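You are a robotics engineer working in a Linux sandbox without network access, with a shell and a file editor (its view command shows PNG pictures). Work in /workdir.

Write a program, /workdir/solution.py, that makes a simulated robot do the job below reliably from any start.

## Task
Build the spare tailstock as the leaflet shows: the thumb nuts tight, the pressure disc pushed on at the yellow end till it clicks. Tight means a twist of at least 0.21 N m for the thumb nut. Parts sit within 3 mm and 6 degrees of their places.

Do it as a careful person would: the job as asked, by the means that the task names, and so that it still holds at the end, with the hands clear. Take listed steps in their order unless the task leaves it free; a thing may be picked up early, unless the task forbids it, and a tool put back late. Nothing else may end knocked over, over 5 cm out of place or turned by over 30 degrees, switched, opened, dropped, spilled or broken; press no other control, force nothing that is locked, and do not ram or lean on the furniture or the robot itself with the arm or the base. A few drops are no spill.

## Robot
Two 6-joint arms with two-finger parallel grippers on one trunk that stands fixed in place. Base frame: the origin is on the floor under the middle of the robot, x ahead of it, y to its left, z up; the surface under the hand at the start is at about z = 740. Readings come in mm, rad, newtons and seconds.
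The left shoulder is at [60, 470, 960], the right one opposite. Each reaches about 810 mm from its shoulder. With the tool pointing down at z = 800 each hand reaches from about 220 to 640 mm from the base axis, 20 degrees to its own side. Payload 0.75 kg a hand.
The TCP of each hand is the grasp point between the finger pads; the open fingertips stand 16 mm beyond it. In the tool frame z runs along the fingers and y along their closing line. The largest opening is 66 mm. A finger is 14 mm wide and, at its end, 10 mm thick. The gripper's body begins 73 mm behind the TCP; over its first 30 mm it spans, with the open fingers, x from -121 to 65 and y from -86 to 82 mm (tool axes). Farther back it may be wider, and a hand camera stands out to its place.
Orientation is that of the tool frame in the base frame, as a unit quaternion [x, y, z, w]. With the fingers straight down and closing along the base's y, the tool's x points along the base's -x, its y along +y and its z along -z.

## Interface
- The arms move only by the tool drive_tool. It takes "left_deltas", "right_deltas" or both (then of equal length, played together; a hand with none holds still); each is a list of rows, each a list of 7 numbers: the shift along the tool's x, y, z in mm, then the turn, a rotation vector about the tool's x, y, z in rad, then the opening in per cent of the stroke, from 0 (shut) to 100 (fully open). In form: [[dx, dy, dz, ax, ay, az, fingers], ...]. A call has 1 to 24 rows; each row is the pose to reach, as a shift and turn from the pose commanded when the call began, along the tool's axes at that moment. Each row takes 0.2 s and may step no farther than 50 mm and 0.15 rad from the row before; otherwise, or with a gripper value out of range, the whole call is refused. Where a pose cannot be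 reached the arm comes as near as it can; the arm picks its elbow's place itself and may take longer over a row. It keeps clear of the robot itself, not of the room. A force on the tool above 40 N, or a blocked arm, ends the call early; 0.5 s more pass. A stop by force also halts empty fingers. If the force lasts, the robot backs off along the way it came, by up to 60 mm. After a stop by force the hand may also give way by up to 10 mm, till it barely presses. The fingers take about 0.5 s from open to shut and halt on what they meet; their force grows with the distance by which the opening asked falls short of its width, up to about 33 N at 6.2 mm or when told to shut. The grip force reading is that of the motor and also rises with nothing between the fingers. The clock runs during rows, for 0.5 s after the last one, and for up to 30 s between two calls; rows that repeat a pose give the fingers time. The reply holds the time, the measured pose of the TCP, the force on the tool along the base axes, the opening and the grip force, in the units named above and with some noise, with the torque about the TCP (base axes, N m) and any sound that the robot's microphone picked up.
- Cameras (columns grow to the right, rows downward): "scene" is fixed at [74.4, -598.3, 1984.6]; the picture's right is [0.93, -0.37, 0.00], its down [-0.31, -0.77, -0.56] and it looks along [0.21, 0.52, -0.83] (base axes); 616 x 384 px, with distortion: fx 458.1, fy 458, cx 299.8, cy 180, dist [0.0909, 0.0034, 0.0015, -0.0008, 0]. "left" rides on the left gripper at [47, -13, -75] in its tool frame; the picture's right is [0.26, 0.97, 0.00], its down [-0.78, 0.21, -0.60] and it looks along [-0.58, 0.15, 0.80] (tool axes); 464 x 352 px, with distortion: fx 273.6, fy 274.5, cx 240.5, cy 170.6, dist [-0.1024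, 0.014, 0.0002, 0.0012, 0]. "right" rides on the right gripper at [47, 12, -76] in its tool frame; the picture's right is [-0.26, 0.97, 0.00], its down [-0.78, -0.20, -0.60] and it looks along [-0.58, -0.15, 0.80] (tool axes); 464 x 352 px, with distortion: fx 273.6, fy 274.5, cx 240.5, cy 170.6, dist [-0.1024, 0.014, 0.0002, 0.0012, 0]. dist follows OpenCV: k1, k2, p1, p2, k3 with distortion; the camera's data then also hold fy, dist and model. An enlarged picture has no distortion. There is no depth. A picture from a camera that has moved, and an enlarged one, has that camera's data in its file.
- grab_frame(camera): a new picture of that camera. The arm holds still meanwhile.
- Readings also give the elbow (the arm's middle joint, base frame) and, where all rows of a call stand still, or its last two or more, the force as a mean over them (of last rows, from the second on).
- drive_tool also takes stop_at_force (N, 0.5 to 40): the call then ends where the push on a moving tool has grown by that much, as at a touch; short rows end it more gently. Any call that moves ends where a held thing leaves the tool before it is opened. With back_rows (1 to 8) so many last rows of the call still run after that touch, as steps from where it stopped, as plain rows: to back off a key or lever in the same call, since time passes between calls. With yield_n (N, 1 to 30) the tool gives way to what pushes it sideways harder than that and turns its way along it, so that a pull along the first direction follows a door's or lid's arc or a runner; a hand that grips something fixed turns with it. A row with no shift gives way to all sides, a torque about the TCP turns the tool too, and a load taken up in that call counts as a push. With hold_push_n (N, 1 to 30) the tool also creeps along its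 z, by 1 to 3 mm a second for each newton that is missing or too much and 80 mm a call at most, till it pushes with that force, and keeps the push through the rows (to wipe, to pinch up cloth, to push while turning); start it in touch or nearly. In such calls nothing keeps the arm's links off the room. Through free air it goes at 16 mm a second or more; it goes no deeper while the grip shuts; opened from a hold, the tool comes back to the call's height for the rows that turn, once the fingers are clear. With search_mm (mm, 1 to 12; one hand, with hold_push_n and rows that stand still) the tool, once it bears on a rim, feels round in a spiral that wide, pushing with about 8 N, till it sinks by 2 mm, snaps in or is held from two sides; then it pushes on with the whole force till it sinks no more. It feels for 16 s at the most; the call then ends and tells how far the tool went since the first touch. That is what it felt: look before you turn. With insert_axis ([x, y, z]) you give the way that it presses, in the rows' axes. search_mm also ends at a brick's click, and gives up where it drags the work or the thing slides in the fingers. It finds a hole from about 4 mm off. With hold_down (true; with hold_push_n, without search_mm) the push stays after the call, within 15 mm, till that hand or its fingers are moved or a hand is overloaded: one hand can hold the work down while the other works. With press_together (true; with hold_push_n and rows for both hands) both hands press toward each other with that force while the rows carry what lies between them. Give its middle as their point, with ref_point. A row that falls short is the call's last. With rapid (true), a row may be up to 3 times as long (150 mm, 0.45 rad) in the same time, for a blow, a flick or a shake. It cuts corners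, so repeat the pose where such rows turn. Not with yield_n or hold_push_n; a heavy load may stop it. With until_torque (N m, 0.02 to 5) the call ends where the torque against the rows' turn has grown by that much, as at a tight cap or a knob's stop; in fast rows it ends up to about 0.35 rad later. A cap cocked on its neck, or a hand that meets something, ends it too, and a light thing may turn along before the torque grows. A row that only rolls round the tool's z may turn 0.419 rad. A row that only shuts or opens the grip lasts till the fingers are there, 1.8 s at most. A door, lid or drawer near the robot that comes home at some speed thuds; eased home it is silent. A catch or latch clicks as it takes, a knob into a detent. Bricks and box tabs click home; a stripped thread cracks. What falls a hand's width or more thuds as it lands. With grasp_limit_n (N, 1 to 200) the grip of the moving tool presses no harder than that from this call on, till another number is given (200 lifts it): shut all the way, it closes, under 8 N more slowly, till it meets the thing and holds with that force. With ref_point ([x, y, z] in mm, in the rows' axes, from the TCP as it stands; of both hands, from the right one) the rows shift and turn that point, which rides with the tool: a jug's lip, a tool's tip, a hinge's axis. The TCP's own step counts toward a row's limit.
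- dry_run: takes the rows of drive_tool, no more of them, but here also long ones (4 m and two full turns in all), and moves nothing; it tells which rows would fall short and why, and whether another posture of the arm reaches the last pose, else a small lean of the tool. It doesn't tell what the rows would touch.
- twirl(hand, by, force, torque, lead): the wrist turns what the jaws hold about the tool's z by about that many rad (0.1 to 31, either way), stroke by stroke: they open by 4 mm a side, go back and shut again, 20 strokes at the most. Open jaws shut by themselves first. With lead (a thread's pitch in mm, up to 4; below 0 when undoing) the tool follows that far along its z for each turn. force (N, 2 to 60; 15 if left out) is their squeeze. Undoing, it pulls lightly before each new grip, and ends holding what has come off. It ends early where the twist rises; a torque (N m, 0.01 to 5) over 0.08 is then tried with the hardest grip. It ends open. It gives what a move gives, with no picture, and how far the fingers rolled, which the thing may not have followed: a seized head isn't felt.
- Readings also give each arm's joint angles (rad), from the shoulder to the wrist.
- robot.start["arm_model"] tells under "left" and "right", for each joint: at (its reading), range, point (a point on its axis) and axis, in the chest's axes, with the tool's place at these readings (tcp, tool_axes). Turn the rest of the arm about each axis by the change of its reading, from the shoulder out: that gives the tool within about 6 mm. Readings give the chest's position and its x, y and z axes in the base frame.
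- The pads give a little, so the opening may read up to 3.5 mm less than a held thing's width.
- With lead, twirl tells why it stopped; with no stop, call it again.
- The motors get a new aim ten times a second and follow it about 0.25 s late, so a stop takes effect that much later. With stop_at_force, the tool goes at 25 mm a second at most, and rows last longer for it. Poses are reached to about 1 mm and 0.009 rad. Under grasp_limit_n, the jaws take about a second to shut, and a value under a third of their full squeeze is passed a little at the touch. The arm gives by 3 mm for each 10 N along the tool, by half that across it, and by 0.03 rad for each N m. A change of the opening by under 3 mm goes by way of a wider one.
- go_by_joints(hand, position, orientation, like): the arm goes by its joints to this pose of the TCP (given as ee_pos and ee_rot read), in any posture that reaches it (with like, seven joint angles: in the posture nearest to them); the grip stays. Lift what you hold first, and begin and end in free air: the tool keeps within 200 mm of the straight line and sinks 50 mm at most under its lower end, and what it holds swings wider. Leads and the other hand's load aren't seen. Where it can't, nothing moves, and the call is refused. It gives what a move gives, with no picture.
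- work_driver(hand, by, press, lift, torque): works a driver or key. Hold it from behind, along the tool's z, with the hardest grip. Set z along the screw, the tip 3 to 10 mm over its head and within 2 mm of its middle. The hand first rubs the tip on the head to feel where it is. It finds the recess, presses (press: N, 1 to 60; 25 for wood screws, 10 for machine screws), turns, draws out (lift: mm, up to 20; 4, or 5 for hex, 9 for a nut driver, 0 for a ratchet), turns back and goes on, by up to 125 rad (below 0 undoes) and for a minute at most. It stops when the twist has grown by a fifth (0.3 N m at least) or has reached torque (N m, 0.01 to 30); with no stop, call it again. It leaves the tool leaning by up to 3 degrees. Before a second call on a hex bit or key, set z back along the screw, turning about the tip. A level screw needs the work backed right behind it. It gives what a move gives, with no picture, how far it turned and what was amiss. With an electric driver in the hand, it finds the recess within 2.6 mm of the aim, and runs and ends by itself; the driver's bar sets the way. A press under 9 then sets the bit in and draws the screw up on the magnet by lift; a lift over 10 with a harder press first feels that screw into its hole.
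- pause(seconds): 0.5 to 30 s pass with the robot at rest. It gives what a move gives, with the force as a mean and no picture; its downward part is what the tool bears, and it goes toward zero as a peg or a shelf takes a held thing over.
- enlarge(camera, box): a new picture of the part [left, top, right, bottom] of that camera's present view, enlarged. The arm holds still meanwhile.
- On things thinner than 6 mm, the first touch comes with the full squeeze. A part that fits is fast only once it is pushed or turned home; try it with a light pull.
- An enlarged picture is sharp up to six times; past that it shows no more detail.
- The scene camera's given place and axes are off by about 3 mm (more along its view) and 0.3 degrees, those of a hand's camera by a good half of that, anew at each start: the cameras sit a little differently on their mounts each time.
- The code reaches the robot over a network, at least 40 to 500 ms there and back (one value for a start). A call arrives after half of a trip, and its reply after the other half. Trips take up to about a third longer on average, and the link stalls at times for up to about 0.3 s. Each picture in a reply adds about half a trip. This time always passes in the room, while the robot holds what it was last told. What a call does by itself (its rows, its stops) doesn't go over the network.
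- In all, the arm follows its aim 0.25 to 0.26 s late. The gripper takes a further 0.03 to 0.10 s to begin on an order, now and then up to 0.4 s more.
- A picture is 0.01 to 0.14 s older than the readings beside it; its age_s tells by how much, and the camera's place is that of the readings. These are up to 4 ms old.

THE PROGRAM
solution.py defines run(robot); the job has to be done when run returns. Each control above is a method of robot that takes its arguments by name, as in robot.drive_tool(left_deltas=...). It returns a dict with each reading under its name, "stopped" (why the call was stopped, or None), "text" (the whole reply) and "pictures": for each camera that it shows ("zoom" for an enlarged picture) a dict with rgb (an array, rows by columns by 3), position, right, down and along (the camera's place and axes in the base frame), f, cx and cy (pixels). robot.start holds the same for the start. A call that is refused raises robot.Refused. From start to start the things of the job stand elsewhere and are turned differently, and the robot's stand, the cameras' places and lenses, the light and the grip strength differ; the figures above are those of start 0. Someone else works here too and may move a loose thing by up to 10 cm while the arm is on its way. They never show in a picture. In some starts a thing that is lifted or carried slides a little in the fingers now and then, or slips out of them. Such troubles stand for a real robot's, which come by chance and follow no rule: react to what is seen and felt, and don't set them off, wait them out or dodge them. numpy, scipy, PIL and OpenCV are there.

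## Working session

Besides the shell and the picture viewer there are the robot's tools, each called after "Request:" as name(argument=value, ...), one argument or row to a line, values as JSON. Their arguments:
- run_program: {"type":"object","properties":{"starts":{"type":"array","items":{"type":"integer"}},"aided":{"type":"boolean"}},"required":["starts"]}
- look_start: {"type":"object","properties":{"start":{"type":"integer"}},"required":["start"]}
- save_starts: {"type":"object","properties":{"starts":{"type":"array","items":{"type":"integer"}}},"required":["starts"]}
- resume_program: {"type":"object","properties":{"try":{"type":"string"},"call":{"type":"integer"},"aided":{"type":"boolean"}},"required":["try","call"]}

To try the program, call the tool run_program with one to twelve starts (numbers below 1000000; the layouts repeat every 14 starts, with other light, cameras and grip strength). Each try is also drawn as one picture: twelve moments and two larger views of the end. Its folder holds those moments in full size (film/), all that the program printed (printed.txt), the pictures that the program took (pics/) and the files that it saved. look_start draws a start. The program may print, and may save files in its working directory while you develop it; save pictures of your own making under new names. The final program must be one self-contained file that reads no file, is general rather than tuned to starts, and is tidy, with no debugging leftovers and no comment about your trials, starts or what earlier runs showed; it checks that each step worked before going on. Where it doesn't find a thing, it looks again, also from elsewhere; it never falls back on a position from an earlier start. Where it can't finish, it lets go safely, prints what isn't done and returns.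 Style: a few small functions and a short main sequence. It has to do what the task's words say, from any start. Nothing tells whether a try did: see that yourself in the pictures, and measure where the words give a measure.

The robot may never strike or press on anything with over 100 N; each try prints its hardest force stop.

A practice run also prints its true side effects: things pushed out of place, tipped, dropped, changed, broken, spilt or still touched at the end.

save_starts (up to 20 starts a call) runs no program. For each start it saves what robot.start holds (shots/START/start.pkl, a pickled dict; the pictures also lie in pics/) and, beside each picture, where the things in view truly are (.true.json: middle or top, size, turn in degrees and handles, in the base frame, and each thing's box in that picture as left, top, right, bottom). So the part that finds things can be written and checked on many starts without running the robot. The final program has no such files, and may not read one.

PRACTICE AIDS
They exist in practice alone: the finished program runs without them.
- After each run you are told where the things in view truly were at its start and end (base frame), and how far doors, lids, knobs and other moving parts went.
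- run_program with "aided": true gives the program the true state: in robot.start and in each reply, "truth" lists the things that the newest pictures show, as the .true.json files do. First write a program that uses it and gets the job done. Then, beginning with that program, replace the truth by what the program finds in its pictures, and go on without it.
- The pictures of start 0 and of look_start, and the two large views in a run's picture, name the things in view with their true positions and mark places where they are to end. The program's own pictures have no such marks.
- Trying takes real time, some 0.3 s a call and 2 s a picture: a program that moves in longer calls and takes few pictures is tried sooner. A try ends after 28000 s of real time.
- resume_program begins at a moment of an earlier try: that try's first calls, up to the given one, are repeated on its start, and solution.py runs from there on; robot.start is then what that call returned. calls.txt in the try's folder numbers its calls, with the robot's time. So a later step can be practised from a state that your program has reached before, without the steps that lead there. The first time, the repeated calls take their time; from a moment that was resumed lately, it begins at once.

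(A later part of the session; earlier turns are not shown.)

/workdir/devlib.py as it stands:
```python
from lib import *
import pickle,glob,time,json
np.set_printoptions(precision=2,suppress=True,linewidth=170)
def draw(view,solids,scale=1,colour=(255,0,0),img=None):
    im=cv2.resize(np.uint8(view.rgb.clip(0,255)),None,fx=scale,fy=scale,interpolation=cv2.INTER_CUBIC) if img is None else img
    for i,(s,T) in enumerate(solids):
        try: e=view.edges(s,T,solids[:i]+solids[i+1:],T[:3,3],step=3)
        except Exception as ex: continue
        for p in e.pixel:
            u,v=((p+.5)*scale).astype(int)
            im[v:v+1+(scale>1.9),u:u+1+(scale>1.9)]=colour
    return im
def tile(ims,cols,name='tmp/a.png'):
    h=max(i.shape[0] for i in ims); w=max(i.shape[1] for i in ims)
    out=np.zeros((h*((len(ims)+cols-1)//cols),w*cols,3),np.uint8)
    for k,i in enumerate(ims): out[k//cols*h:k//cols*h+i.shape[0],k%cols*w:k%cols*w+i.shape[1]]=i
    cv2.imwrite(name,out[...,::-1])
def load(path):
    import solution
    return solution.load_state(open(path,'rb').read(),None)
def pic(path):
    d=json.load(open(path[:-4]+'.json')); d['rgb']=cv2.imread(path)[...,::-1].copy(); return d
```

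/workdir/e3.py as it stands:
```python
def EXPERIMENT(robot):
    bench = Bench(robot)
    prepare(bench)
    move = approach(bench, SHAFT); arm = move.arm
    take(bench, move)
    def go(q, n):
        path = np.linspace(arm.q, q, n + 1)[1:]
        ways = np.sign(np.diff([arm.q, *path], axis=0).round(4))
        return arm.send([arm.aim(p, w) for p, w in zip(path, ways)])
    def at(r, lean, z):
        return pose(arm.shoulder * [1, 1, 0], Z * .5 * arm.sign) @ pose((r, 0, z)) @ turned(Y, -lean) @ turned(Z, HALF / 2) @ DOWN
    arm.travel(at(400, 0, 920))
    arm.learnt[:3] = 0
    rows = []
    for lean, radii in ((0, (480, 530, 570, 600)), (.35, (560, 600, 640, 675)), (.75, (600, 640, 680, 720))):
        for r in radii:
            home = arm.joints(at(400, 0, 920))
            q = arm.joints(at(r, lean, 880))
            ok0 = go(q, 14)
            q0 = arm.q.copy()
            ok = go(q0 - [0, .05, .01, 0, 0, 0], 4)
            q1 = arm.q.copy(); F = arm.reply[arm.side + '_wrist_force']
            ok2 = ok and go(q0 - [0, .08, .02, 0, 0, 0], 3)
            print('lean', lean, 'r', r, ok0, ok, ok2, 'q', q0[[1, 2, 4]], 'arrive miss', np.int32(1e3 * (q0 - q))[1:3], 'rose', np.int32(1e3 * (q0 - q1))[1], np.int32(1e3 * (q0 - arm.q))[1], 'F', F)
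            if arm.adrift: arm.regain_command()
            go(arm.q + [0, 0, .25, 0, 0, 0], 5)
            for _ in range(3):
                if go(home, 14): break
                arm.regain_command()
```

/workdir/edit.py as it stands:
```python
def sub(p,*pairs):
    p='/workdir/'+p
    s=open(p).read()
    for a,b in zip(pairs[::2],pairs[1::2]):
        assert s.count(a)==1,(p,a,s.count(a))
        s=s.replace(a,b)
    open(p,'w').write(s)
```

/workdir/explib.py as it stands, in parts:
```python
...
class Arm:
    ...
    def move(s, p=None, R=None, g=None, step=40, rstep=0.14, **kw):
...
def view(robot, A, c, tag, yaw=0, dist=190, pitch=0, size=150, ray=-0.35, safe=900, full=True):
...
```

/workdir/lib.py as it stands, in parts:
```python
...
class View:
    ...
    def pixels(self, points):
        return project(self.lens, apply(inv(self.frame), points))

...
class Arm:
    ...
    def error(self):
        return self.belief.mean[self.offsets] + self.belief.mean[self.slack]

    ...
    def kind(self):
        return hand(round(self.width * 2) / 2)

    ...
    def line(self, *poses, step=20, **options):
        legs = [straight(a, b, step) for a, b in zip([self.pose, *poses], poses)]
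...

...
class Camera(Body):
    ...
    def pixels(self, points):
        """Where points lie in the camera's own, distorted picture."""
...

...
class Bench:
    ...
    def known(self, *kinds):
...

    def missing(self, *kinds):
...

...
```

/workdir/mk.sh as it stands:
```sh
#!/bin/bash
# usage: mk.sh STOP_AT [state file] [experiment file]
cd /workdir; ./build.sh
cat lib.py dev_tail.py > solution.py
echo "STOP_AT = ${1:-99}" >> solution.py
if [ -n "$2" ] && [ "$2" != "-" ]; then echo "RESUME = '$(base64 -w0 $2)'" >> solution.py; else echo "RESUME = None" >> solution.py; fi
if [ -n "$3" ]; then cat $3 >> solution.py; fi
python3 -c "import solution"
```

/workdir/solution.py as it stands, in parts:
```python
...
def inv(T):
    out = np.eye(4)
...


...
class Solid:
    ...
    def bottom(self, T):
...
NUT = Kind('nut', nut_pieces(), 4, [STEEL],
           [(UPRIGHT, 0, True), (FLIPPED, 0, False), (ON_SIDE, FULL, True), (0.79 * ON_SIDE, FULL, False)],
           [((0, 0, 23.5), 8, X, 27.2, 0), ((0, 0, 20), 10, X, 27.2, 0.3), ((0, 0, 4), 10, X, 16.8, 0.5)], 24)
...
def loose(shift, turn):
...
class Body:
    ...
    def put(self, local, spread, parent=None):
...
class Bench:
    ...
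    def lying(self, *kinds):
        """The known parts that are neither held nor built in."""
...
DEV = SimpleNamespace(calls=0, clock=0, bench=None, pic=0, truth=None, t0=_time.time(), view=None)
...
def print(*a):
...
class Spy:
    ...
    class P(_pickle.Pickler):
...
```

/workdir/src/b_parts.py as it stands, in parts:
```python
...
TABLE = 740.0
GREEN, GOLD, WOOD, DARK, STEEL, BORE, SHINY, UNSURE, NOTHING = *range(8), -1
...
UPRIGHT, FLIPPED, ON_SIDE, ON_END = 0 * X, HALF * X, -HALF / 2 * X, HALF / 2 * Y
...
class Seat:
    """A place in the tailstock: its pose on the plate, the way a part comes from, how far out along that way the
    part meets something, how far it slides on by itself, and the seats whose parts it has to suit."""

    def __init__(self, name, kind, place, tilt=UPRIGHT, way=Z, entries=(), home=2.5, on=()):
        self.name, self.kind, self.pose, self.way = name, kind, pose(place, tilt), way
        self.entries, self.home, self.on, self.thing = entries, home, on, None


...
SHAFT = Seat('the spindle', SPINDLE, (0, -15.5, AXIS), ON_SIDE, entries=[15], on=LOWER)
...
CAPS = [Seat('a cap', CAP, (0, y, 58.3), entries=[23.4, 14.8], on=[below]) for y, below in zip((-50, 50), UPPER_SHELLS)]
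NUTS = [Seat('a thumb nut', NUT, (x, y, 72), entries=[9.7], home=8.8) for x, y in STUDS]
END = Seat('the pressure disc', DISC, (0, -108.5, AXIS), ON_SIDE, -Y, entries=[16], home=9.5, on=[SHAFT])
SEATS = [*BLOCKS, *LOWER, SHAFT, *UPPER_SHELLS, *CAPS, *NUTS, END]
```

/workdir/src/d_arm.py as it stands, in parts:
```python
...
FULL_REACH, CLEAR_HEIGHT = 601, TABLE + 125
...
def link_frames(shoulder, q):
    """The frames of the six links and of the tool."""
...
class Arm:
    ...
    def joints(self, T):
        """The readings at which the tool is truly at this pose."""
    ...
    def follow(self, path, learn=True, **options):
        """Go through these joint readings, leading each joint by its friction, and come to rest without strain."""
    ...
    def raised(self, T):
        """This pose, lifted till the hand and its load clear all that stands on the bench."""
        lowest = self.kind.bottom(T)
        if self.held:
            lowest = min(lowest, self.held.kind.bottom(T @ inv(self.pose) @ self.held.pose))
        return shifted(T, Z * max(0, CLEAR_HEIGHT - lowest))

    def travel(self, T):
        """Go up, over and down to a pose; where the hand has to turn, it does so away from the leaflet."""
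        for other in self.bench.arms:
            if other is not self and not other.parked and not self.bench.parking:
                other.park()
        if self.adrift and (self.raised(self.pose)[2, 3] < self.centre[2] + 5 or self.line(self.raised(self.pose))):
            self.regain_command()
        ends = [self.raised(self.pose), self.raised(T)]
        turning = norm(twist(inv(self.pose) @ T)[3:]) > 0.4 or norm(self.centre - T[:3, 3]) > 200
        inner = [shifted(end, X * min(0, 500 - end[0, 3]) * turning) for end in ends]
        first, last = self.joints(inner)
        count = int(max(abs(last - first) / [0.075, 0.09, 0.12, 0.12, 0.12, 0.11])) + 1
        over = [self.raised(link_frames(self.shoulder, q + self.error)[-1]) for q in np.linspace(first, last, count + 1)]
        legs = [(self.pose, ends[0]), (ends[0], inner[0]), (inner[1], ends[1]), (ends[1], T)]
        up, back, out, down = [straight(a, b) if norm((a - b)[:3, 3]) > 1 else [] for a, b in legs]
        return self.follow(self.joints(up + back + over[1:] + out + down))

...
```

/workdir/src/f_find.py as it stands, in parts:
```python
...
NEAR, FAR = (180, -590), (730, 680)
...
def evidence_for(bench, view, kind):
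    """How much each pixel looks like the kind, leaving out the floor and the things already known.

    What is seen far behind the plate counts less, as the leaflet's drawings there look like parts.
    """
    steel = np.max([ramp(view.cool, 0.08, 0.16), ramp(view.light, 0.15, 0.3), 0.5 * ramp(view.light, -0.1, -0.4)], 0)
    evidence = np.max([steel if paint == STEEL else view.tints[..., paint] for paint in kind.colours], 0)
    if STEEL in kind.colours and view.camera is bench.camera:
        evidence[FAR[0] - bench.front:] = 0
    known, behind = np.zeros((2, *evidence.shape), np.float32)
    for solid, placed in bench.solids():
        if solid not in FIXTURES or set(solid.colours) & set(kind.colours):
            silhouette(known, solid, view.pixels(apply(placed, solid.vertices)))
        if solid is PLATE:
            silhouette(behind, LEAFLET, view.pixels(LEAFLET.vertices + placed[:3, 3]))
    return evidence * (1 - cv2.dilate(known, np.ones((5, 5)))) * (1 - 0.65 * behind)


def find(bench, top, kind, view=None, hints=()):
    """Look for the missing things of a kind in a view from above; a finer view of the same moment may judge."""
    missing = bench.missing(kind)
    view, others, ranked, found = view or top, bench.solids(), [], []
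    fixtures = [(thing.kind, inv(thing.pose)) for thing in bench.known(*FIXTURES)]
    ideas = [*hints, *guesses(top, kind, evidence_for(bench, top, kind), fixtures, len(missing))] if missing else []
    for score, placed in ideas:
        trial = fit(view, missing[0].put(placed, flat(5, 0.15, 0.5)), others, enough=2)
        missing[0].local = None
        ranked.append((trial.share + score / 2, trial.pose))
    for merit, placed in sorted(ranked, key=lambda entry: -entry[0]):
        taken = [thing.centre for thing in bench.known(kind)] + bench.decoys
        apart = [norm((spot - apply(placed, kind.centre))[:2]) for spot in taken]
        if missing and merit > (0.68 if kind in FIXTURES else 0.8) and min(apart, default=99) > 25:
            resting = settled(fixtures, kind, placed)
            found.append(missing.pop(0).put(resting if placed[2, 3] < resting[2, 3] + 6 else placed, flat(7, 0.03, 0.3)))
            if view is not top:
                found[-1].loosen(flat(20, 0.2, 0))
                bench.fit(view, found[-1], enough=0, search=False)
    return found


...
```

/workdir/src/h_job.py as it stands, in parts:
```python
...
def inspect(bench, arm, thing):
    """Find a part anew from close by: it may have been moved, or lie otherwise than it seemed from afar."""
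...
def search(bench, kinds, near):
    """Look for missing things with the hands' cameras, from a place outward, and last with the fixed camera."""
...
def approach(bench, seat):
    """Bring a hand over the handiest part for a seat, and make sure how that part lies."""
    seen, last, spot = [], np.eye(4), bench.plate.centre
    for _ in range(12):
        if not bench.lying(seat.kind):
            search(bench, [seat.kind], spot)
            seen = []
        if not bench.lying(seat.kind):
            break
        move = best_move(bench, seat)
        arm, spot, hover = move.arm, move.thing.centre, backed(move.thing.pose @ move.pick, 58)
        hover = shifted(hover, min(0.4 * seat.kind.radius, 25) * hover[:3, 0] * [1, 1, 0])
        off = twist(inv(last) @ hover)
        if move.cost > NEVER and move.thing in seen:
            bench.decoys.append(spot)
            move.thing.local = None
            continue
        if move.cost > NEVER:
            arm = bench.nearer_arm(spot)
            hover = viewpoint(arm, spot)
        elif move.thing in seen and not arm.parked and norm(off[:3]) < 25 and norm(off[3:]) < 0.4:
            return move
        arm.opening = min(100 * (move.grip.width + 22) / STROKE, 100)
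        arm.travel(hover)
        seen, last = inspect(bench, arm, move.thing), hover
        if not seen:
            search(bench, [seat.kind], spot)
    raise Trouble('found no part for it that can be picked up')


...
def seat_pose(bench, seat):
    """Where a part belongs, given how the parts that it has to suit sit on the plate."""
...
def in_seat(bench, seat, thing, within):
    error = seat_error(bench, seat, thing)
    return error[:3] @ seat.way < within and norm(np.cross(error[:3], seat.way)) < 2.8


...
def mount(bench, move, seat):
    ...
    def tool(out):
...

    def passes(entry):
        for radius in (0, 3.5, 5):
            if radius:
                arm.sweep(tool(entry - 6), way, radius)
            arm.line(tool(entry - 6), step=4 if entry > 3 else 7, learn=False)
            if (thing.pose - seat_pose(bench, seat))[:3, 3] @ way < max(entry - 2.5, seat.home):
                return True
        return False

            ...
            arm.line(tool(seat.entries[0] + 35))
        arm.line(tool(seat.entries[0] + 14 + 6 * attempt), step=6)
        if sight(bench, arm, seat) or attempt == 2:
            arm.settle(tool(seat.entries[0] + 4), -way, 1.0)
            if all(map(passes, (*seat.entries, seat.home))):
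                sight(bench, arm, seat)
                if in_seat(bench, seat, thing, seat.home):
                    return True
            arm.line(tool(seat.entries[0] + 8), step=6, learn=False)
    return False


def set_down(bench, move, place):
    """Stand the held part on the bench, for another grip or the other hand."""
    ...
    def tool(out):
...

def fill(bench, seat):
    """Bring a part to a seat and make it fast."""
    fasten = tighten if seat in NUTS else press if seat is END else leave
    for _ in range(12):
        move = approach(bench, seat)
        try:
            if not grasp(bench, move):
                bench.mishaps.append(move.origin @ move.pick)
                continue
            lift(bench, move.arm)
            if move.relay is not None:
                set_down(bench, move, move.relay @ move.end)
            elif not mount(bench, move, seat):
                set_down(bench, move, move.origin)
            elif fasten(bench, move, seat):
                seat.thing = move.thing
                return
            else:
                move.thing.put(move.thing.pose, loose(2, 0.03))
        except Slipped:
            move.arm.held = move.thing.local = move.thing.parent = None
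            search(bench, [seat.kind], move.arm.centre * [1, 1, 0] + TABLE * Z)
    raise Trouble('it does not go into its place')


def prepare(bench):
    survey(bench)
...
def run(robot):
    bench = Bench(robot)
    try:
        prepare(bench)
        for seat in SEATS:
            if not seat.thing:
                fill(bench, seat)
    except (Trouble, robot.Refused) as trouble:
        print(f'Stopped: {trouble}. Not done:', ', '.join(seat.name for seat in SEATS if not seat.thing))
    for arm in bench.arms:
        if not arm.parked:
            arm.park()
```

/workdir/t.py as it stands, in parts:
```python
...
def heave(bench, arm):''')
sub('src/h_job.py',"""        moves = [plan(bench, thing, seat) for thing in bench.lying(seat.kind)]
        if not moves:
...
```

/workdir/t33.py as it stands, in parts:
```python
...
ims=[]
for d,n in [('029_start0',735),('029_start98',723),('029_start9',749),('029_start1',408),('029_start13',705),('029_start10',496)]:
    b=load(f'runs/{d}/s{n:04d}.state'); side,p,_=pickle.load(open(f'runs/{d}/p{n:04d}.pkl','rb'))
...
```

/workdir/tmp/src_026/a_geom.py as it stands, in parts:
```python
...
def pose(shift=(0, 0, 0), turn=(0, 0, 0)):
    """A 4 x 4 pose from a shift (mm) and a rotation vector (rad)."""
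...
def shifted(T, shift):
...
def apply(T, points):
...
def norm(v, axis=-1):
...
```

View /workdir/tmp/a.png

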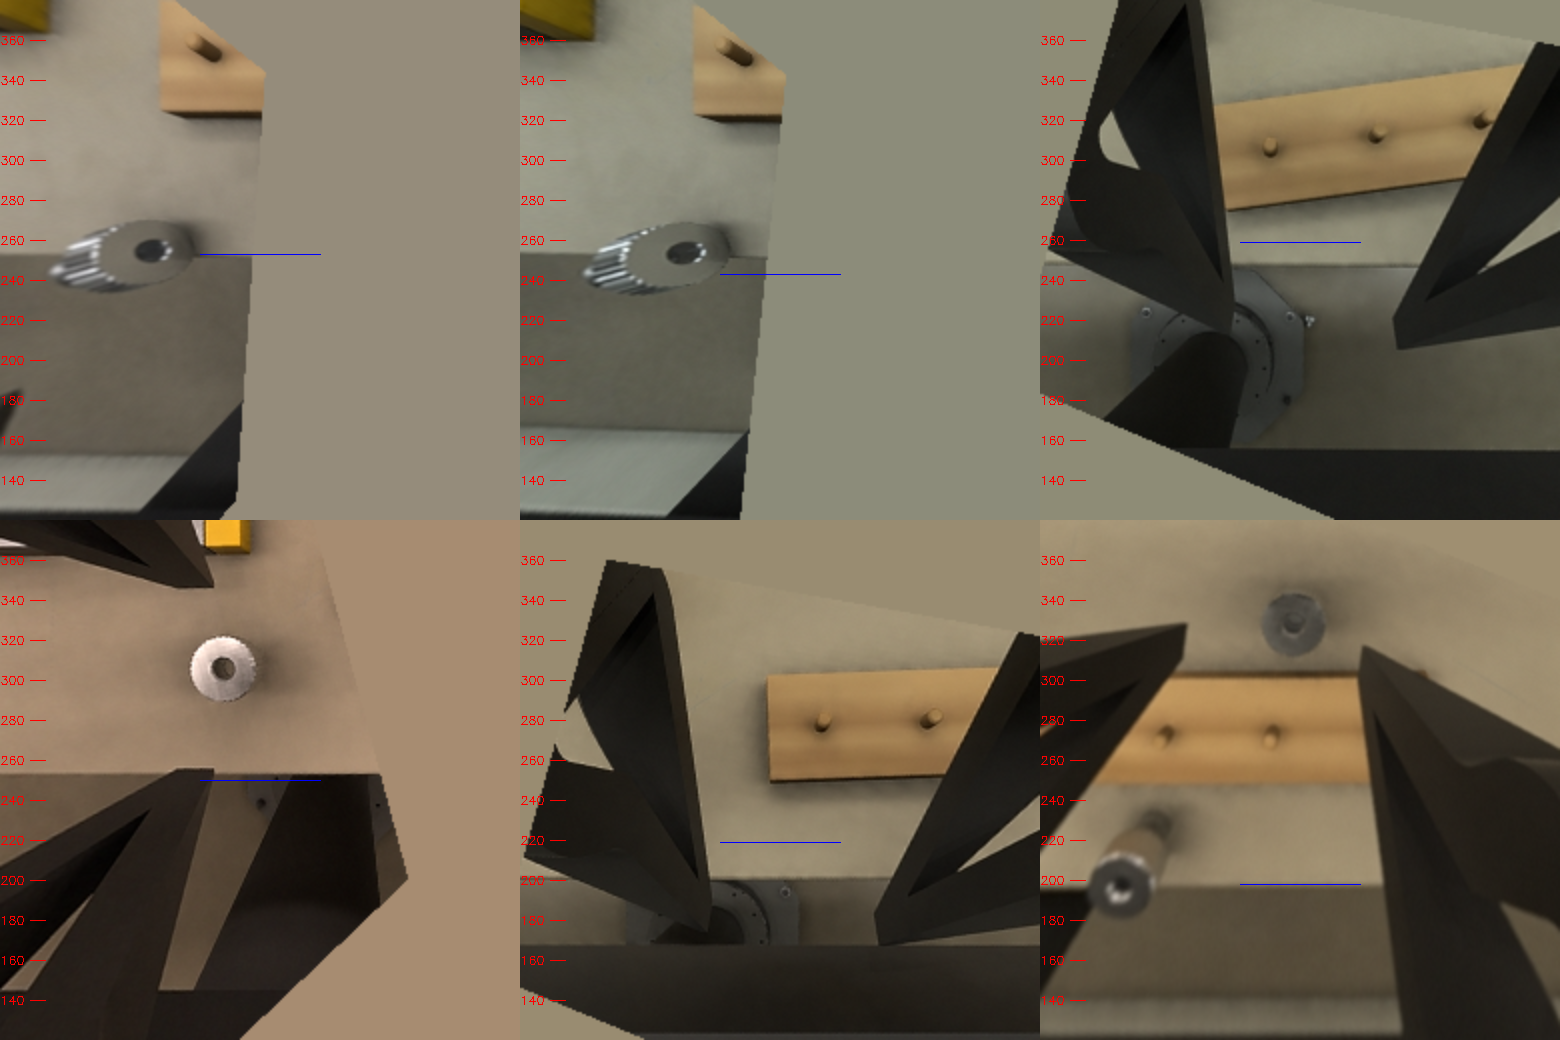

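```bash
cd /workdir && cp -r src tmp/src_029 && python3 - <<'E'
from edit import sub
sub('src/b_parts.py',
'''    """A place in the tailstock: its pose on the plate, the way a part comes from, how far out along that way the
    part meets something, how far it slides on by itself, and the seats whose parts it has to suit."""

    def __init__(self, name, kind, place, tilt=UPRIGHT, way=Z, entries=(), home=2.5, on=()):
        self.name, self.kind, self.pose, self.way = name, kind, pose(place, tilt), way
        self.entries, self.home, self.on, self.thing = entries, home, on, None
''','''    """A place in the tailstock: its pose on the plate and the way that a part comes from.

    entries: how far out along that way the part meets something; home: how far it slides on by itself;
    play: how far aside it may then be; sweeps: radii within which to feel for an entry; on: seats it has to suit.
    """

    def __init__(self, name, kind, place, tilt=UPRIGHT, way=Z, entries=(), home=2.5, play=2.8, sweeps=(3.5, 5), on=()):
        self.name, self.kind, self.pose, self.way, self.thing = name, kind, pose(place, tilt), way, None
        self.entries, self.home, self.play, self.sweeps, self.on = entries, home, play, sweeps, on
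''',
"entries=[9.7], home=8.8)","entries=[9.7], home=8.8, play=1.5)",
"entries=[16], home=9.5, on=[SHAFT])","entries=[13], home=9.5, sweeps=[2], on=[SHAFT])")
sub('src/h_job.py',
"norm(np.cross(error[:3], seat.way)) < 2.8","norm(np.cross(error[:3], seat.way)) < seat.play",
'''    def passes(entry):
        for radius in (0, 3.5, 5):
''','''    def short():
        return (thing.pose - seat_pose(bench, seat))[:3, 3] @ way

    def passes(entry):
        for radius in (0, *seat.sweeps):
''',
"if (thing.pose - seat_pose(bench, seat))[:3, 3] @ way < max(entry - 2.5, seat.home):","if short() < max(entry - 2.5, seat.home):",
'''            arm.line(tool(seat.entries[0] + 8), step=6, learn=False)
''','''            for _ in range(3):
                if arm.line(shifted(arm.pose, way * (seat.entries[0] + 10 - short())), step=6, learn=False):
                    break
''',
'''    seen, last, spot = [], np.eye(4), bench.plate.centre
    for _ in range(12):
''','''    seen, last, spot, bench.decoys = [], np.eye(4), bench.plate.centre, []
    for _ in range(20):
''',
'''        seen, last = inspect(bench, arm, move.thing), hover
        if not seen:
''','''        seen, last = inspect(bench, arm, move.thing), hover
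        if not seen:
            bench.decoys.append(spot)
''',
'''            search(bench, [seat.kind], move.arm.centre * [1, 1, 0] + TABLE * Z)
''','''            search(bench, [seat.kind], move.arm.centre * [1, 1, 0] + TABLE * Z)
        except bench.robot.Refused:
            if move.arm.held:
                set_down(bench, move, move.origin)
''',
'''            if not seat.thing:
                fill(bench, seat)
''','''            fill(bench, seat)
''')
sub('src/f_find.py',
'''    if STEEL in kind.colours and view.camera is bench.camera:
        evidence[FAR[0] - bench.front:] = 0
''','''    if STEEL in kind.colours:
        edge = view.pixels(np.array([bench.front - 25 * (view.camera is not bench.camera), 0, TABLE]))
        evidence[max(int(edge[1]), 0):] = 0
''',
'''        missing[0].local = None
        ranked.append((trial.share + score / 2, trial.pose))
    for merit, placed in sorted(ranked, key=lambda entry: -entry[0]):
        taken = [thing.centre for thing in bench.known(kind)] + bench.decoys
        apart = [norm((spot - apply(placed, kind.centre))[:2]) for spot in taken]
''','''        missing[0].local, middle = None, apply(trial.pose, kind.centre)
        doubt = sum(norm(spot - middle) < 30 for spot in bench.decoys) / 6 + (middle[0] < bench.front - 20)
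        ranked.append((trial.share + score / 2 - doubt, trial.pose))
    for merit, placed in sorted(ranked, key=lambda entry: -entry[0]):
        apart = [norm((thing.centre - apply(placed, kind.centre))[:2]) for thing in bench.known(kind)]
''')
sub('dev_tail.py','''def fill(bench, seat):
''','''def fill(bench, seat):
    if seat.thing:
        return
''')
E
./mk.sh; cat src/a_geom.py
```

```text
from functools import cached_property, lru_cache
from itertools import product
from types import SimpleNamespace

import cv2
import numpy as np
from scipy.sparse.csgraph import dijkstra
from scipy.spatial import ConvexHull, KDTree
from scipy.spatial.transform import Rotation

# ------------------------------------------------------------------ poses and solids

X, Y, Z = np.eye(3)
HALF, FULL = np.pi, 2 * np.pi
RANDOM = np.random.default_rng(0)


def pose(shift=(0, 0, 0), turn=(0, 0, 0)):
    """A 4 x 4 pose from a shift (mm) and a rotation vector (rad)."""
    T = np.eye(4)
    T[:3, 3] = shift
    if any(turn):
        T[:3, :3] = cv2.Rodrigues(np.array(turn, float))[0]
    return T


def turned(axis, angle):
    return pose(turn=np.multiply(axis, angle))


def shifted(T, shift):
    return pose(shift) @ T


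def inv(T):
    out = np.eye(4)
    out[:3, :3] = T[:3, :3].T
    out[:3, 3] = -T[:3, :3].T @ T[:3, 3]
    return out


def apply(T, points):
    return np.asarray(points) @ T[:3, :3].T + T[:3, 3]


def twist(T):
    """Shift and rotation vector of a pose, as six numbers."""
    return np.r_[T[:3, 3], Rotation.from_matrix(T[:3, :3]).as_rotvec()]


def untwist(six):
    return pose(six[:3], six[3:])


def norm(v, axis=-1):
    return np.linalg.norm(v, axis=axis)


def unit(v):
    return v / np.maximum(np.linalg.norm(v, axis=-1, keepdims=True), 1e-9)


def box(xs, ys, zs):
    return np.array([(x, y, z) for x in xs for y in ys for z in zs], float)


def prism(outline, ys):
    """A convex outline of (x, z) points, drawn out along y."""
    return np.array([(x, y, z) for x, z in outline for y in ys], float)


def lathe(profile, at=(0, 0), sides=24):
    """A convex profile of (radius, height) points, spun round an upright axis."""
    rim = np.exp(2j * np.pi * np.arange(sides) / sides) * 2 / (1 + np.cos(np.pi / sides))
    return np.array([(at[0] + r * p.real, at[1] + r * p.imag, h) for r, h in profile for p in rim])


def both_sides(points, axis=0):
    return [points, points * (1 - 2 * np.eye(3)[axis])]


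class Solid:
    """A union of convex pieces; each piece is given as (points, paint)."""

    def __init__(self, pieces):
        self.pieces = pieces
        self.vertices = np.vstack([points for points, _ in pieces])
        self.splits = np.cumsum([len(points) for points, _ in pieces])[:-1]
        self.paints = np.array([paint for _, paint in pieces])
        planes, edges, normals, base = [], [], [], 0
        for points, _ in pieces:
            hull = ConvexHull(points)
            faces = hull.equations
            planes.append(faces[np.unique(faces.round(4) + 0.0, axis=0, return_index=True)[1]])
            for i, around in enumerate(hull.neighbors):
                for k, j in enumerate(around):
                    if j > i and faces[i, :3] @ faces[j, :3] < 0.99999:
                        edges.append(base + np.delete(hull.simplices[i], k))
                        normals.append(faces[[i, j], :3])
            base += len(points)
        self.planes = np.vstack(planes).astype(np.float32)
        self.owner = np.repeat(np.arange(len(planes)), [len(p) for p in planes])
        self.starts = np.flatnonzero(np.diff(self.owner, prepend=-1))
        self.edges, self.normals = np.array(edges), np.array(normals)
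        self.sharp = np.sum(self.normals[:, 0] * self.normals[:, 1], 1) < 0.88
        self.centre = (self.vertices.min(0) + self.vertices.max(0)) / 2
        self.radius = norm(self.vertices - self.centre).max()

    @cached_property
    def cloud(self):
        """Points all over the surface, crowded toward the edges."""
        triangles = np.vstack([points[ConvexHull(points).simplices] for points, _ in self.pieces])
        sides = triangles - np.roll(triangles, 1, 1)
        counts = norm(np.cross(sides[:, 0], sides[:, 1])) / 40 + norm(sides).max(1) / 20
        triangles = np.repeat(triangles, np.int32(counts + RANDOM.random(len(counts))), 0)
        return np.vstack([self.vertices, np.einsum('ni,nij->nj', RANDOM.dirichlet([0.4] * 3, len(triangles)), triangles)])

    @cached_property
    def corners(self):
        return self.vertices[ConvexHull(self.vertices).vertices]

    def bottom(self, T):
        return (self.vertices @ T[2, :3]).min() + T[2, 3]

    def cast(self, eye, rays):
        """Distance, face normal and paint where unit rays from the eye first meet the solid."""
        depth, normal, paint = np.full(len(rays), 1e6), np.zeros((len(rays), 3)), np.full(len(rays), -1)
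        near = np.flatnonzero(norm(np.cross(rays, self.centre - eye)) < self.radius)
        if len(near):
            slope = self.planes[:, :3] @ rays[near].T.astype(np.float32) + np.float32(1e-12)
            t = -(self.planes[:, :3] @ eye + self.planes[:, 3]).astype(np.float32)[:, None] / slope
            entries = np.where(slope < 0, t, np.float32(-1e9))
            entry = np.maximum.reduceat(entries, self.starts)
            leave = np.minimum.reduceat(np.where(slope < 0, np.float32(1e9), t), self.starts)
            entry[(entry > leave) | (entry < 0)] = 1e6
            piece = entry.argmin(0)
            depth[near] = entry.min(0)
            normal[near] = self.planes[np.where(self.owner[:, None] == piece, entries, -2e9).argmax(0), :3]
            paint[near] = self.paints[piece]
        return depth, normal, np.where(depth < 1e6, paint, -1)

    def outline(self, eye, step):
        """Points along the creases and contours that face the eye, as (edge's ends, share of the way)."""
        a, b = self.vertices[self.edges[:, 0]], self.vertices[self.edges[:, 1]]
        front = np.einsum('ijk,ik->ij', self.normals, eye - a) > 0
        shown = np.flatnonzero((front[:, 0] != front[:, 1]) | (self.sharp & front.any(1)))
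        ends = np.cumsum(norm(np.cross(b[shown] - a[shown], unit(a[shown] - eye))))
        along = np.arange(step / 2, ends[-1], step)
        which = np.searchsorted(ends, along)
        lengths = np.diff(ends, prepend=0)[which]
        return self.edges[shown[which]], (1 - (ends[which] - along) / lengths)[:, None]

    def clearance(self, points):
        """Roughly how far each point lies outside the solid."""
        heights = self.planes[:, :3] @ points.T.astype(np.float32) + self.planes[:, 3:]
        return np.maximum.reduceat(heights, self.starts).min(0)
```

```bash
cd /workdir && python3 - <<'E'
from edit import sub
sub('src/d_arm.py',
'''        """This pose, lifted till the hand and its load clear all that stands on the bench."""
        lowest = self.kind.bottom(T)
        if self.held:
            lowest = min(lowest, self.held.kind.bottom(T @ inv(self.pose) @ self.held.pose))
        return shifted(T, Z * max(0, CLEAR_HEIGHT - lowest))
''','''        """This pose, lifted till the hand and its load clear all that stands on the bench.

        A nut would bounce and roll far after a fall, so it goes only as high as the things near its way need.
        """
        points, level = apply(T, self.kind.corners), CLEAR_HEIGHT
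        if self.held:
            points = np.vstack([points, apply(T @ inv(self.pose) @ self.held.pose, self.held.kind.corners)])
        if self.held and self.held.kind is NUT:
            cloud = self.bench.cloud(but=self.held)[::7]
            aside = np.maximum(norm(cloud[:, None, :2] - points[:, :2]) - 45, 0)
            level = (cloud[:, 2:] + 25 - aside).max(0).clip(TABLE + 40, CLEAR_HEIGHT)
        return shifted(T, Z * max(0, (level - points[:, 2]).max()))
''',
'''        over = [self.raised(link_frames(self.shoulder, q + self.error)[-1]) for q in np.linspace(first, last, count + 1)]
''','''        over = [link_frames(self.shoulder, q + self.error)[-1] for q in np.linspace(first, last, count + 1)]
''',
"return self.follow(self.joints(up + back + over[1:] + out + down))","return self.follow(self.joints([*up, *map(self.raised, back + over[1:] + out), *down]))")
E
./mk.sh; cat > t34.py <<'E'
from devlib import *
import solution as S
S.print=lambda *a:None
for d,n,goal in [('029_start9',470,(340,150)),('029_start9',338,(340,150)),('029_start1',396,(310,0)),('029_start1',549,None),('029_start0',328,(420,-20)),('029_start13',326,(300,280))]:
    fs=sorted(glob.glob(f'runs/{d}/s*.state')); f=[x for x in fs if int(x[-10:-6])<=n][-1]
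    b=load(f); S.DEV.bench=b
    side=pickle.load(open(f.replace('/s0','/p0').replace('.state','.pkl'),'rb'))[0]
    arm=[a for a in b.arms if a.side==side][0]
    nut=min(b.lying(S.NUT),key=lambda t:norm(t.centre-arm.centre))
    arm.width=27; arm.held=nut.put(inv(shifted(arm.pose,apply(nut.pose,23.5*Z)-apply(arm.pose,8*Z)))@nut.pose,loose(.5,.01),arm)
    T=shifted(arm.pose,(np.r_[goal,774] if goal else apply(b.plate.pose,(-45,50,72+13+170)))-nut.centre)
    for o in b.arms: o.parked=True
    arm.adrift=False
    got=[]; arm.follow=lambda path,**k: got.append(path)
    t=time.time(); arm.travel(T)
    print(d,n,round(time.time()-t,2),' '.join('%d,%d:%d'%(*P[:2,3],S.NUT.bottom(P@nut.local)-740) for P in [link_frames(arm.shoulder,q+arm.error)[-1] for q in got[0]]))
E
python3 t34.py
```

```text
029_start9 470 0.92 324,-248:41 342,-223:42 358,-197:44 372,-170:46 382,-142:74 389,-114:102 393,-86:117 393,-57:120 391,-30:120 386,-2:108 378,23:110 367,47:107 353,70:106 337,92:92 319,111:74 320,112:45 320,112:20
029_start9 338 0.31 435,-202:42 428,-160:81 415,-120:106 397,-80:120 375,-42:109 348,-7:98 316,25:80 280,53:76 281,54:41 281,54:21
029_start1 396 0.27 352,-177:41 353,-145:45 351,-114:49 345,-84:53 336,-54:57 324,-26:61 310,0:65 310,0:42 310,0:20
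029_start1 549 0.23 311,1:45 311,1:67 336,25:104 358,53:140 375,84:175 388,117:208 397,151:241
029_start0 328 0.43 326,-142:41 340,-124:45 353,-108:48 365,-92:52 376,-78:56 386,-65:59 394,-53:62 402,-42:65 409,-33:68 415,-25:71 419,-19:74 419,-19:47 419,-19:20
029_start13 326 0.67 344,-143:41 344,-143:62 356,-119:72 367,-95:82 376,-69:105 383,-43:120 387,-17:120 390,9:120 392,36:120 391,63:122 388,90:122 383,117:122 377,143:122 368,168:112 358,193:86 346,218:59 332,241:57 316,263:55 299,284:53 299,284:20
```

Request:
run_program(
  starts=[1,9,13,210,212,213,214,215,217,218,221,222],
)

```text
start 1: the program ran to its end; ended at 1817 s after 896 calls; force stops 0; side effects: none; picture: runs/030_start1/film.png
truly, at the start (base frame, mm): 
truly, at the end (base frame, mm): bearing half middle [439.0, 150.0, 782.0], turned 91.0 degrees; bearing half middle [440.0, 149.0, 803.0], turned -89.0 degrees; bearing block middle [439.0, 150.0, 777.0], turned 91.0 degrees; bearing cap middle [440.0, 49.0, 817.0], turned 90.0 degrees; bearing half middle [441.0, 49.0, 782.0], turned -89.0 degrees; bearing half middle [441.0, 50.0, 803.0], turned 90.0 degrees; bearing block middle [441.0, 49.0, 777.0], turned 90.0 degrees; bearing cap middle [440.0, 149.0, 817.0], turned 90.0 degrees; steel spindle middle [440.0, 84.0, 792.0], turned -179.0 degrees; thumb nut middle [395.0, 50.0, 825.0], turned 130.0 degrees; thumb nut middle [485.0, 150.0, 825.0], turned -167.0 degrees; thumb nut middle [395.0, 150.0, 825.0], turned 129.0 degrees; thumb nut middle [485.0, 50.0, 825.0], turned 135.0 degrees; pressure disc middle [442.0, -9.0, 792.0], turned -179.0 degrees
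[895 1817s] real time 2367

start 9: the program ran to its end; ended at 2104 s after 866 calls; force stops 0; side effects: none; picture: runs/030_start9/film.png
truly, at the start (base frame, mm): 
truly, at the end (base frame, mm): bearing half middle [441.0, -50.0, 782.0], turned -90.0 degrees; bearing half middle [440.0, -49.0, 803.0], turned -90.0 degrees; bearing block middle [440.0, -50.0, 777.0], turned -90.0 degrees; bearing cap middle [441.0, 50.0, 817.0], turned 90.0 degrees; bearing half middle [441.0, 50.0, 782.0], turned -90.0 degrees; bearing half middle [440.0, 50.0, 803.0], turned -90.0 degrees; bearing block middle [441.0, 49.0, 777.0], turned 90.0 degrees; bearing cap middle [440.0, -49.0, 817.0], turned -90.0 degrees; steel spindle middle [441.0, -15.0, 792.0], turned -180.0 degrees; thumb nut middle [395.0, -50.0, 825.0], turned -172.0 degrees; thumb nut middle [485.0, 50.0, 825.0], turned 122.0 degrees; thumb nut middle [395.0, 50.0, 825.0], turned -162.0 degrees; thumb nut middle [485.0, -50.0, 825.0], turned 52.0 degrees; pressure disc middle [441.0, -109.0, 792.0], turned -180.0 degrees
[865 2103s] real time 2517

start 13: the program ran to its end; ended at 1834 s after 924 calls; force stops 0; side effects: none; picture: runs/030_start13/film.png
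truly, at the start (base frame, mm): 
truly, at the end (base frame, mm): bearing half middle [391.0, 101.0, 782.0], turned -90.0 degrees; bearing half middle [390.0, 1.0, 803.0], turned -90.0 degrees; bearing block middle [390.0, 1.0, 777.0], turned -90.0 degrees; bearing cap middle [390.0, 101.0, 817.0], turned -90.0 degrees; bearing half middle [391.0, 0.0, 782.0], turned 90.0 degrees; bearing half middle [390.0, 101.0, 803.0], turned -90.0 degrees; bearing block middle [390.0, 101.0, 777.0], turned 90.0 degrees; bearing cap middle [389.0, 0.0, 817.0], turned 90.0 degrees; steel spindle middle [390.0, 36.0, 792.0], turned 180.0 degrees; thumb nut middle [435.0, 100.0, 825.0], turned 159.0 degrees; thumb nut middle [435.0, 0.0, 825.0], turned 12.0 degrees; thumb nut middle [345.0, 100.0, 825.0], turned 42.0 degrees; thumb nut middle [345.0, 0.0, 825.0], turned 14.0 degrees; pressure disc middle [390.0, -57.0, 792.0], turned 180.0 degrees
[923 1834s] real time 2302

start 210: the program ran to its end; ended at 1928 s after 887 calls; force stops 2, the hardest at 40 N; side effects: none; picture: runs/030_start210/film.png
truly, at the start (base frame, mm): 
truly, at the end (base frame, mm): bearing half middle [440.0, 200.0, 782.0], turned 91.0 degrees; bearing half middle [441.0, 99.0, 803.0], turned -90.0 degrees; bearing block middle [440.0, 100.0, 777.0], turned 90.0 degrees; bearing cap middle [441.0, 99.0, 817.0], turned 90.0 degrees; bearing half middle [441.0, 99.0, 782.0], turned 90.0 degrees; bearing half middle [440.0, 200.0, 803.0], turned 90.0 degrees; bearing block middle [440.0, 200.0, 777.0], turned 90.0 degrees; bearing cap middle [440.0, 199.0, 817.0], turned -90.0 degrees; steel spindle middle [440.0, 134.0, 792.0], turned -179.0 degrees; thumb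 nut middle [254.0, -12.0, 753.0], turned 16.0 degrees; thumb nut middle [395.0, 200.0, 825.0], turned -160.0 degrees; thumb nut middle [485.0, 200.0, 825.0], turned 124.0 degrees; thumb nut middle [485.0, 100.0, 825.0], turned -60.0 degrees; pressure disc middle [573.0, 78.0, 777.0], turned 178.0 degrees
[885 1922s] Stopped: found no part for it that can be picked up. Not done: a thumb nut, the pressure disc
[886 1922s] real time 2390

start 212: the program ran to its end; ended at 1740 s after 824 calls; force stops 0; side effects: none; picture: runs/030_start212/film.png
truly, at the start (base frame, mm): 
truly, at the end (base frame, mm): bearing half middle [441.0, 49.0, 782.0], turned 90.0 degrees; bearing half middle [440.0, -50.0, 803.0], turned 90.0 degrees; bearing block middle [441.0, 50.0, 777.0], turned 90.0 degrees; bearing cap middle [441.0, 49.0, 817.0], turned 90.0 degrees; bearing half middle [441.0, -50.0, 782.0], turned 90.0 degrees; bearing half middle [441.0, 50.0, 803.0], turned 90.0 degrees; bearing block middle [440.0, -50.0, 777.0], turned -90.0 degrees; bearing cap middle [440.0, -50.0, 817.0], turned -90.0 degrees; steel spindle middle [441.0, -15.0, 792.0], turned 0.0 degrees; thumb nut middle [395.0, 50.0, 825.0], turned -67.0 degrees; thumb nut middle [485.0, -50.0, 825.0], turned -144.0 degrees; thumb nut middle [485.0, 50.0, 825.0], turned 0.0 degrees; thumb nut middle [395.0, -50.0, 825.0], turned -134.0 degrees; pressure disc middle [441.0, -109.0, 792.0], turned 180.0 degrees
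[823 1740s] real time 2203

start 213: the program ran to its end; ended at 2078 s after 853 calls; force stops 0; side effects: none; picture: runs/030_start213/film.png
truly, at the start (base frame, mm): bearing half middle [520.0, 502.0, 750.0], turned -89.0 degrees; bearing half middle [432.0, -196.0, 750.0], turned -113.0 degrees; bearing block middle [341.0, 340.0, 761.0], turned 132.0 degrees; bearing cap middle [540.0, -205.0, 759.0], turned -150.0 degrees; bearing half middle [452.0, 393.0, 750.0], turned -50.0 degrees; bearing half middle [629.0, -196.0, 750.0], turned -85.0 degrees; bearing block middle [415.0, 509.0, 761.0], turned 168.0 degrees; bearing cap middle [550.0, -45.0, 759.0], turned 66.0 degrees; steel spindle middle [601.0, 240.0, 773.0], turned 176.0 degrees; thumb nut middle [428.0, -101.0, 753.0], turned 127.0 degrees; thumb nut middle [324.0, -181.0, 762.0], turned -85.0 degrees; thumb nut middle [320.0, -239.0, 762.0], turned -15.0 degrees; thumb nut middle [362.0, -326.0, 753.0], turned 148.0 degrees; pressure disc middle [589.0, 79.0, 777.0], turned 178.0 degrees; nut board middle [333.0, -180.0, 748.0], turned -91.0 degrees; spindle rest middle [596.0, 196.0, 755.0], turned -94.0 degrees
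truly, at the end (base frame, mm): bearing half middle [440.0, 99.0, 782.0], turned 89.0 degrees; bearing half middle [441.0, 99.0, 803.0], turned 90.0 degrees; bearing block middle [440.0, 199.0, 777.0], turned 90.0 degrees; bearing cap middle [441.0, 99.0, 817.0], turned -90.0 degrees; bearing half middle [441.0, 200.0, 782.0], turned 90.0 degrees; bearing half middle [441.0, 200.0, 803.0], turned -90.0 degrees; bearing block middle [441.0, 99.0, 777.0], turned -90.0 degrees; bearing cap middle [441.0, 199.0, 817.0], turned 90.0 degrees; steel spindle middle [440.0, 135.0, 792.0], turned 179.0 degrees; thumb nut middle [395.0, 100.0, 825.0], turned 163.0 degrees; thumb nut middle [485.0, 200.0, 825.0], turned -160.0 degrees; thumb nut middle [395.0, 200.0, 825.0], turned -96.0 degrees; thumb nut middle [485.0, 100.0, 825.0], turned 70.0 degrees; pressure disc middle [439.0, 41.0, 792.0], turned 179.0 degrees
[852 2077s] real time 2527

start 214: the program ran to its end; ended at 1549 s after 796 calls; force stops 0; side effects: none; picture: runs/030_start214/film.png
truly, at the start (base frame, mm): 
truly, at the end (base frame, mm): bearing half middle [441.0, 150.0, 782.0], turned -90.0 degrees; bearing half middle [441.0, 150.0, 803.0], turned -90.0 degrees; bearing block middle [441.0, 151.0, 777.0], turned -90.0 degrees; bearing cap middle [440.0, 151.0, 817.0], turned 90.0 degrees; bearing half middle [441.0, 250.0, 782.0], turned 90.0 degrees; bearing half middle [441.0, 250.0, 803.0], turned 89.0 degrees; bearing block middle [441.0, 250.0, 777.0], turned -91.0 degrees; bearing cap middle [441.0, 250.0, 817.0], turned 90.0 degrees; steel spindle middle [441.0, 185.0, 792.0], turned 180.0 degrees; thumb nut middle [395.0, 250.0, 825.0], turned -104.0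 degrees; thumb nut middle [485.0, 250.0, 825.0], turned 6.0 degrees; thumb nut middle [485.0, 150.0, 825.0], turned 103.0 degrees; thumb nut middle [395.0, 150.0, 825.0], turned 141.0 degrees; pressure disc middle [441.0, 92.0, 792.0], turned 180.0 degrees
[795 1549s] real time 2035

start 215: the program ran to its end; ended at 2019 s after 1005 calls; force stops 1, the hardest at 40 N; side effects: none; picture: runs/030_start215/film.png
truly, at the start (base frame, mm): bearing half middle [453.0, 308.0, 750.0], turned 15.0 degrees; bearing half middle [385.0, -152.0, 750.0], turned -101.0 degrees; bearing block middle [318.0, 424.0, 761.0], turned -158.0 degrees; bearing cap middle [391.0, -44.0, 759.0], turned -94.0 degrees; bearing half middle [448.0, -236.0, 750.0], turned -108.0 degrees; bearing block middle [496.0, 509.0, 761.0], turned -6.0 degrees; bearing cap middle [495.0, -100.0, 759.0], turned -173.0 degrees; steel spindle middle [541.0, 203.0, 773.0], turned -174.0 degrees; thumb nut middle [256.0, 40.0, 753.0], turned -90.0 degrees; thumb nut middle [285.0, -105.0, 762.0], turned -90.0 degrees; thumb nut middle [347.0, -205.0, 753.0], turned -179.0 degrees; thumb nut middle [351.0, -302.0, 753.0], turned -126.0 degrees; pressure disc middle [559.0, 43.0, 777.0], turned -171.0 degrees; nut board middle [285.0, -130.0, 748.0], turned -90.0 degrees; spindle rest middle [545.0, 159.0, 755.0], turned -84.0 degrees
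truly, at the end (base frame, mm): bearing half middle [391.0, 101.0, 782.0], turned 90.0 degrees; bearing half middle [391.0, 200.0, 803.0], turned 90.0 degrees; bearing block middle [390.0, 200.0, 777.0], turned -90.0 degrees; bearing cap middle [391.0, 100.0, 817.0], turned -90.0 degrees; bearing half middle [391.0, 200.0, 782.0], turned 90.0 degrees; bearing half middle [391.0, 101.0, 803.0], turned -90.0 degrees; bearing block middle [391.0, 101.0, 777.0], turned 90.0 degrees; bearing cap middle [391.0, 200.0, 817.0], turned -90.0 degrees; steel spindle middle [391.0, 135.0, 792.0], turned 180.0 degrees; thumb nut middle [435.0, 200.0, 825.0], turned 105.0 degrees; thumb nut middle [345.0, 100.0, 825.0], turned 10.0 degrees; thumb nut middle [435.0, 100.0, 825.0], turned 37.0 degrees; thumb nut middle [345.0, 200.0, 825.0], turned 152.0 degrees; pressure disc middle [390.0, 41.0, 792.0], turned 180.0 degrees
[1004 2018s] real time 2655

start 217: the program ran to its end; ended at 1776 s after 830 calls; force stops 0; side effects: none; picture: runs/030_start217/film.png
truly, at the start (base frame, mm): bearing half middle [559.0, 399.0, 750.0], turned 127.0 degrees; bearing half middle [427.0, -152.0, 750.0], turned -82.0 degrees; bearing block middle [322.0, 499.0, 761.0], turned -158.0 degrees; bearing cap middle [631.0, -231.0, 759.0], turned 17.0 degrees; bearing half middle [459.0, 497.0, 750.0], turned 0.0 degrees; bearing half middle [497.0, -119.0, 750.0], turned -109.0 degrees; bearing block middle [306.0, 275.0, 761.0], turned -36.0 degrees; bearing cap middle [514.0, 30.0, 759.0], turned -79.0 degrees; steel spindle middle [623.0, 234.0, 773.0], turned 179.0 degrees; thumb nut middle [411.0, 4.0, 753.0], turned -173.0 degrees; thumb nut middle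 [289.0, -59.0, 753.0], turned -113.0 degrees; thumb nut middle [490.0, -55.0, 753.0], turned 101.0 degrees; thumb nut middle [421.0, -218.0, 753.0], turned -135.0 degrees; pressure disc middle [621.0, 73.0, 777.0], turned -178.0 degrees; nut board middle [335.0, -80.0, 748.0], turned -90.0 degrees; spindle rest middle [621.0, 190.0, 755.0], turned -91.0 degrees
truly, at the end (base frame, mm): bearing half middle [441.0, 149.0, 782.0], turned 90.0 degrees; bearing half middle [441.0, 149.0, 803.0], turned -90.0 degrees; bearing block middle [441.0, 149.0, 777.0], turned -90.0 degrees; bearing cap middle [441.0, 249.0, 817.0], turned 90.0 degrees; bearing half middle [441.0, 250.0, 782.0], turned -90.0 degrees; bearing half middle [441.0, 250.0, 803.0], turned 90.0 degrees; bearing block middle [440.0, 250.0, 777.0], turned 90.0 degrees; bearing cap middle [441.0, 149.0, 817.0], turned 90.0 degrees; steel spindle middle [440.0, 185.0, 792.0], turned 180.0 degrees; thumb nut middle [395.0, 250.0, 825.0], turned -27.0 degrees; thumb nut middle [485.0, 250.0, 825.0], turned 73.0 degrees; thumb nut middle [395.0, 150.0, 825.0], turned 150.0 degrees; thumb nut middle [485.0, 150.0, 825.0], turned -70.0 degrees; pressure disc middle [440.0, 91.0, 792.0], turned 180.0 degrees
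[829 1775s] real time 2169

start 218: the program ran to its end; ended at 1635 s after 886 calls; force stops 0; side effects: none; picture: runs/030_start218/film.png
truly, at the start (base frame, mm): 
truly, at the end (base frame, mm): bearing half middle [390.0, 100.0, 782.0], turned -90.0 degrees; bearing half middle [391.0, 200.0, 803.0], turned -90.0 degrees; bearing block middle [390.0, 100.0, 777.0], turned 90.0 degrees; bearing cap middle [390.0, 100.0, 817.0], turned 90.0 degrees; bearing half middle [391.0, 200.0, 782.0], turned 90.0 degrees; bearing half middle [390.0, 100.0, 803.0], turned -91.0 degrees; bearing block middle [391.0, 200.0, 777.0], turned 90.0 degrees; bearing cap middle [391.0, 199.0, 817.0], turned -90.0 degrees; steel spindle middle [390.0, 135.0, 792.0], turned 179.0 degrees; thumb nut middle [435.0, 200.0, 825.0], turned -60.0 degrees; thumb nut middle [345.0, 200.0, 825.0], turned 83.0 degrees; thumb nut middle [435.0, 100.0, 825.0], turned 110.0 degrees; thumb nut middle [345.0, 100.0, 825.0], turned -114.0 degrees; pressure disc middle [389.0, 41.0, 792.0], turned 179.0 degrees
[885 1635s] real time 2130

start 221: the program ran to its end; ended at 2236 s after 977 calls; force stops 0; side effects: none; picture: runs/030_start221/film.png
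truly, at the start (base frame, mm): 
truly, at the end (base frame, mm): bearing half middle [441.0, 50.0, 782.0], turned -90.0 degrees; bearing half middle [440.0, 50.0, 803.0], turned 90.0 degrees; bearing block middle [440.0, 51.0, 777.0], turned -90.0 degrees; bearing cap middle [441.0, 149.0, 817.0], turned -90.0 degrees; bearing half middle [441.0, 150.0, 782.0], turned 90.0 degrees; bearing half middle [441.0, 148.0, 803.0], turned -90.0 degrees; bearing block middle [441.0, 149.0, 777.0], turned -90.0 degrees; bearing cap middle [441.0, 50.0, 817.0], turned 90.0 degrees; steel spindle middle [441.0, 83.0, 792.0], turned 180.0 degrees; thumb nut middle [395.0, 150.0, 825.0], turned -50.0 degrees; thumb nut middle [485.0, 150.0, 825.0], turned 162.0 degrees; thumb nut middle [351.0, -88.0, 758.0], turned -137.0 degrees; pressure disc middle [586.0, 30.0, 777.0], turned 175.0 degrees
[975 2231s] Stopped: found no part for it that can be picked up. Not done: a thumb nut, a thumb nut, the pressure disc
[976 2231s] real time 3197

start 222: the program ran to its end; ended at 1144 s after 492 calls; force stops 0; side effects: none; picture: runs/030_start222/film.png
truly, at the start (base frame, mm): 
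truly, at the end (base frame, mm): bearing half middle [439.0, 199.0, 782.0], turned -89.0 degrees; bearing half middle [441.0, 100.0, 803.0], turned 90.0 degrees; bearing block middle [441.0, 100.0, 777.0], turned -90.0 degrees; bearing cap middle [308.0, 18.0, 754.0], turned -93.0 degrees; bearing half middle [441.0, 99.0, 782.0], turned -90.0 degrees; bearing half middle [439.0, 199.0, 803.0], turned -89.0 degrees; bearing block middle [439.0, 199.0, 777.0], turned 90.0 degrees; bearing cap middle [441.0, 99.0, 817.0], turned 90.0 degrees; steel spindle middle [440.0, 134.0, 792.0], turned -179.0 degrees; thumb nut middle [315.0, 67.0, 753.0], turned -58.0 degrees; thumb nut middle [287.0, -91.0, 753.0], turned -90.0 degrees; thumb nut middle [269.0, -145.0, 753.0], turned -87.0 degrees; thumb nut middle [436.0, -284.0, 753.0], turned -13.0 degrees; pressure disc middle [609.0, 34.0, 777.0], turned -179.0 degrees
[490 1140s] Stopped: found no part for it that can be picked up. Not done: a cap, a thumb nut, a thumb nut, a thumb nut, a thumb nut, the pressure disc
[491 1140s] real time 1443
```

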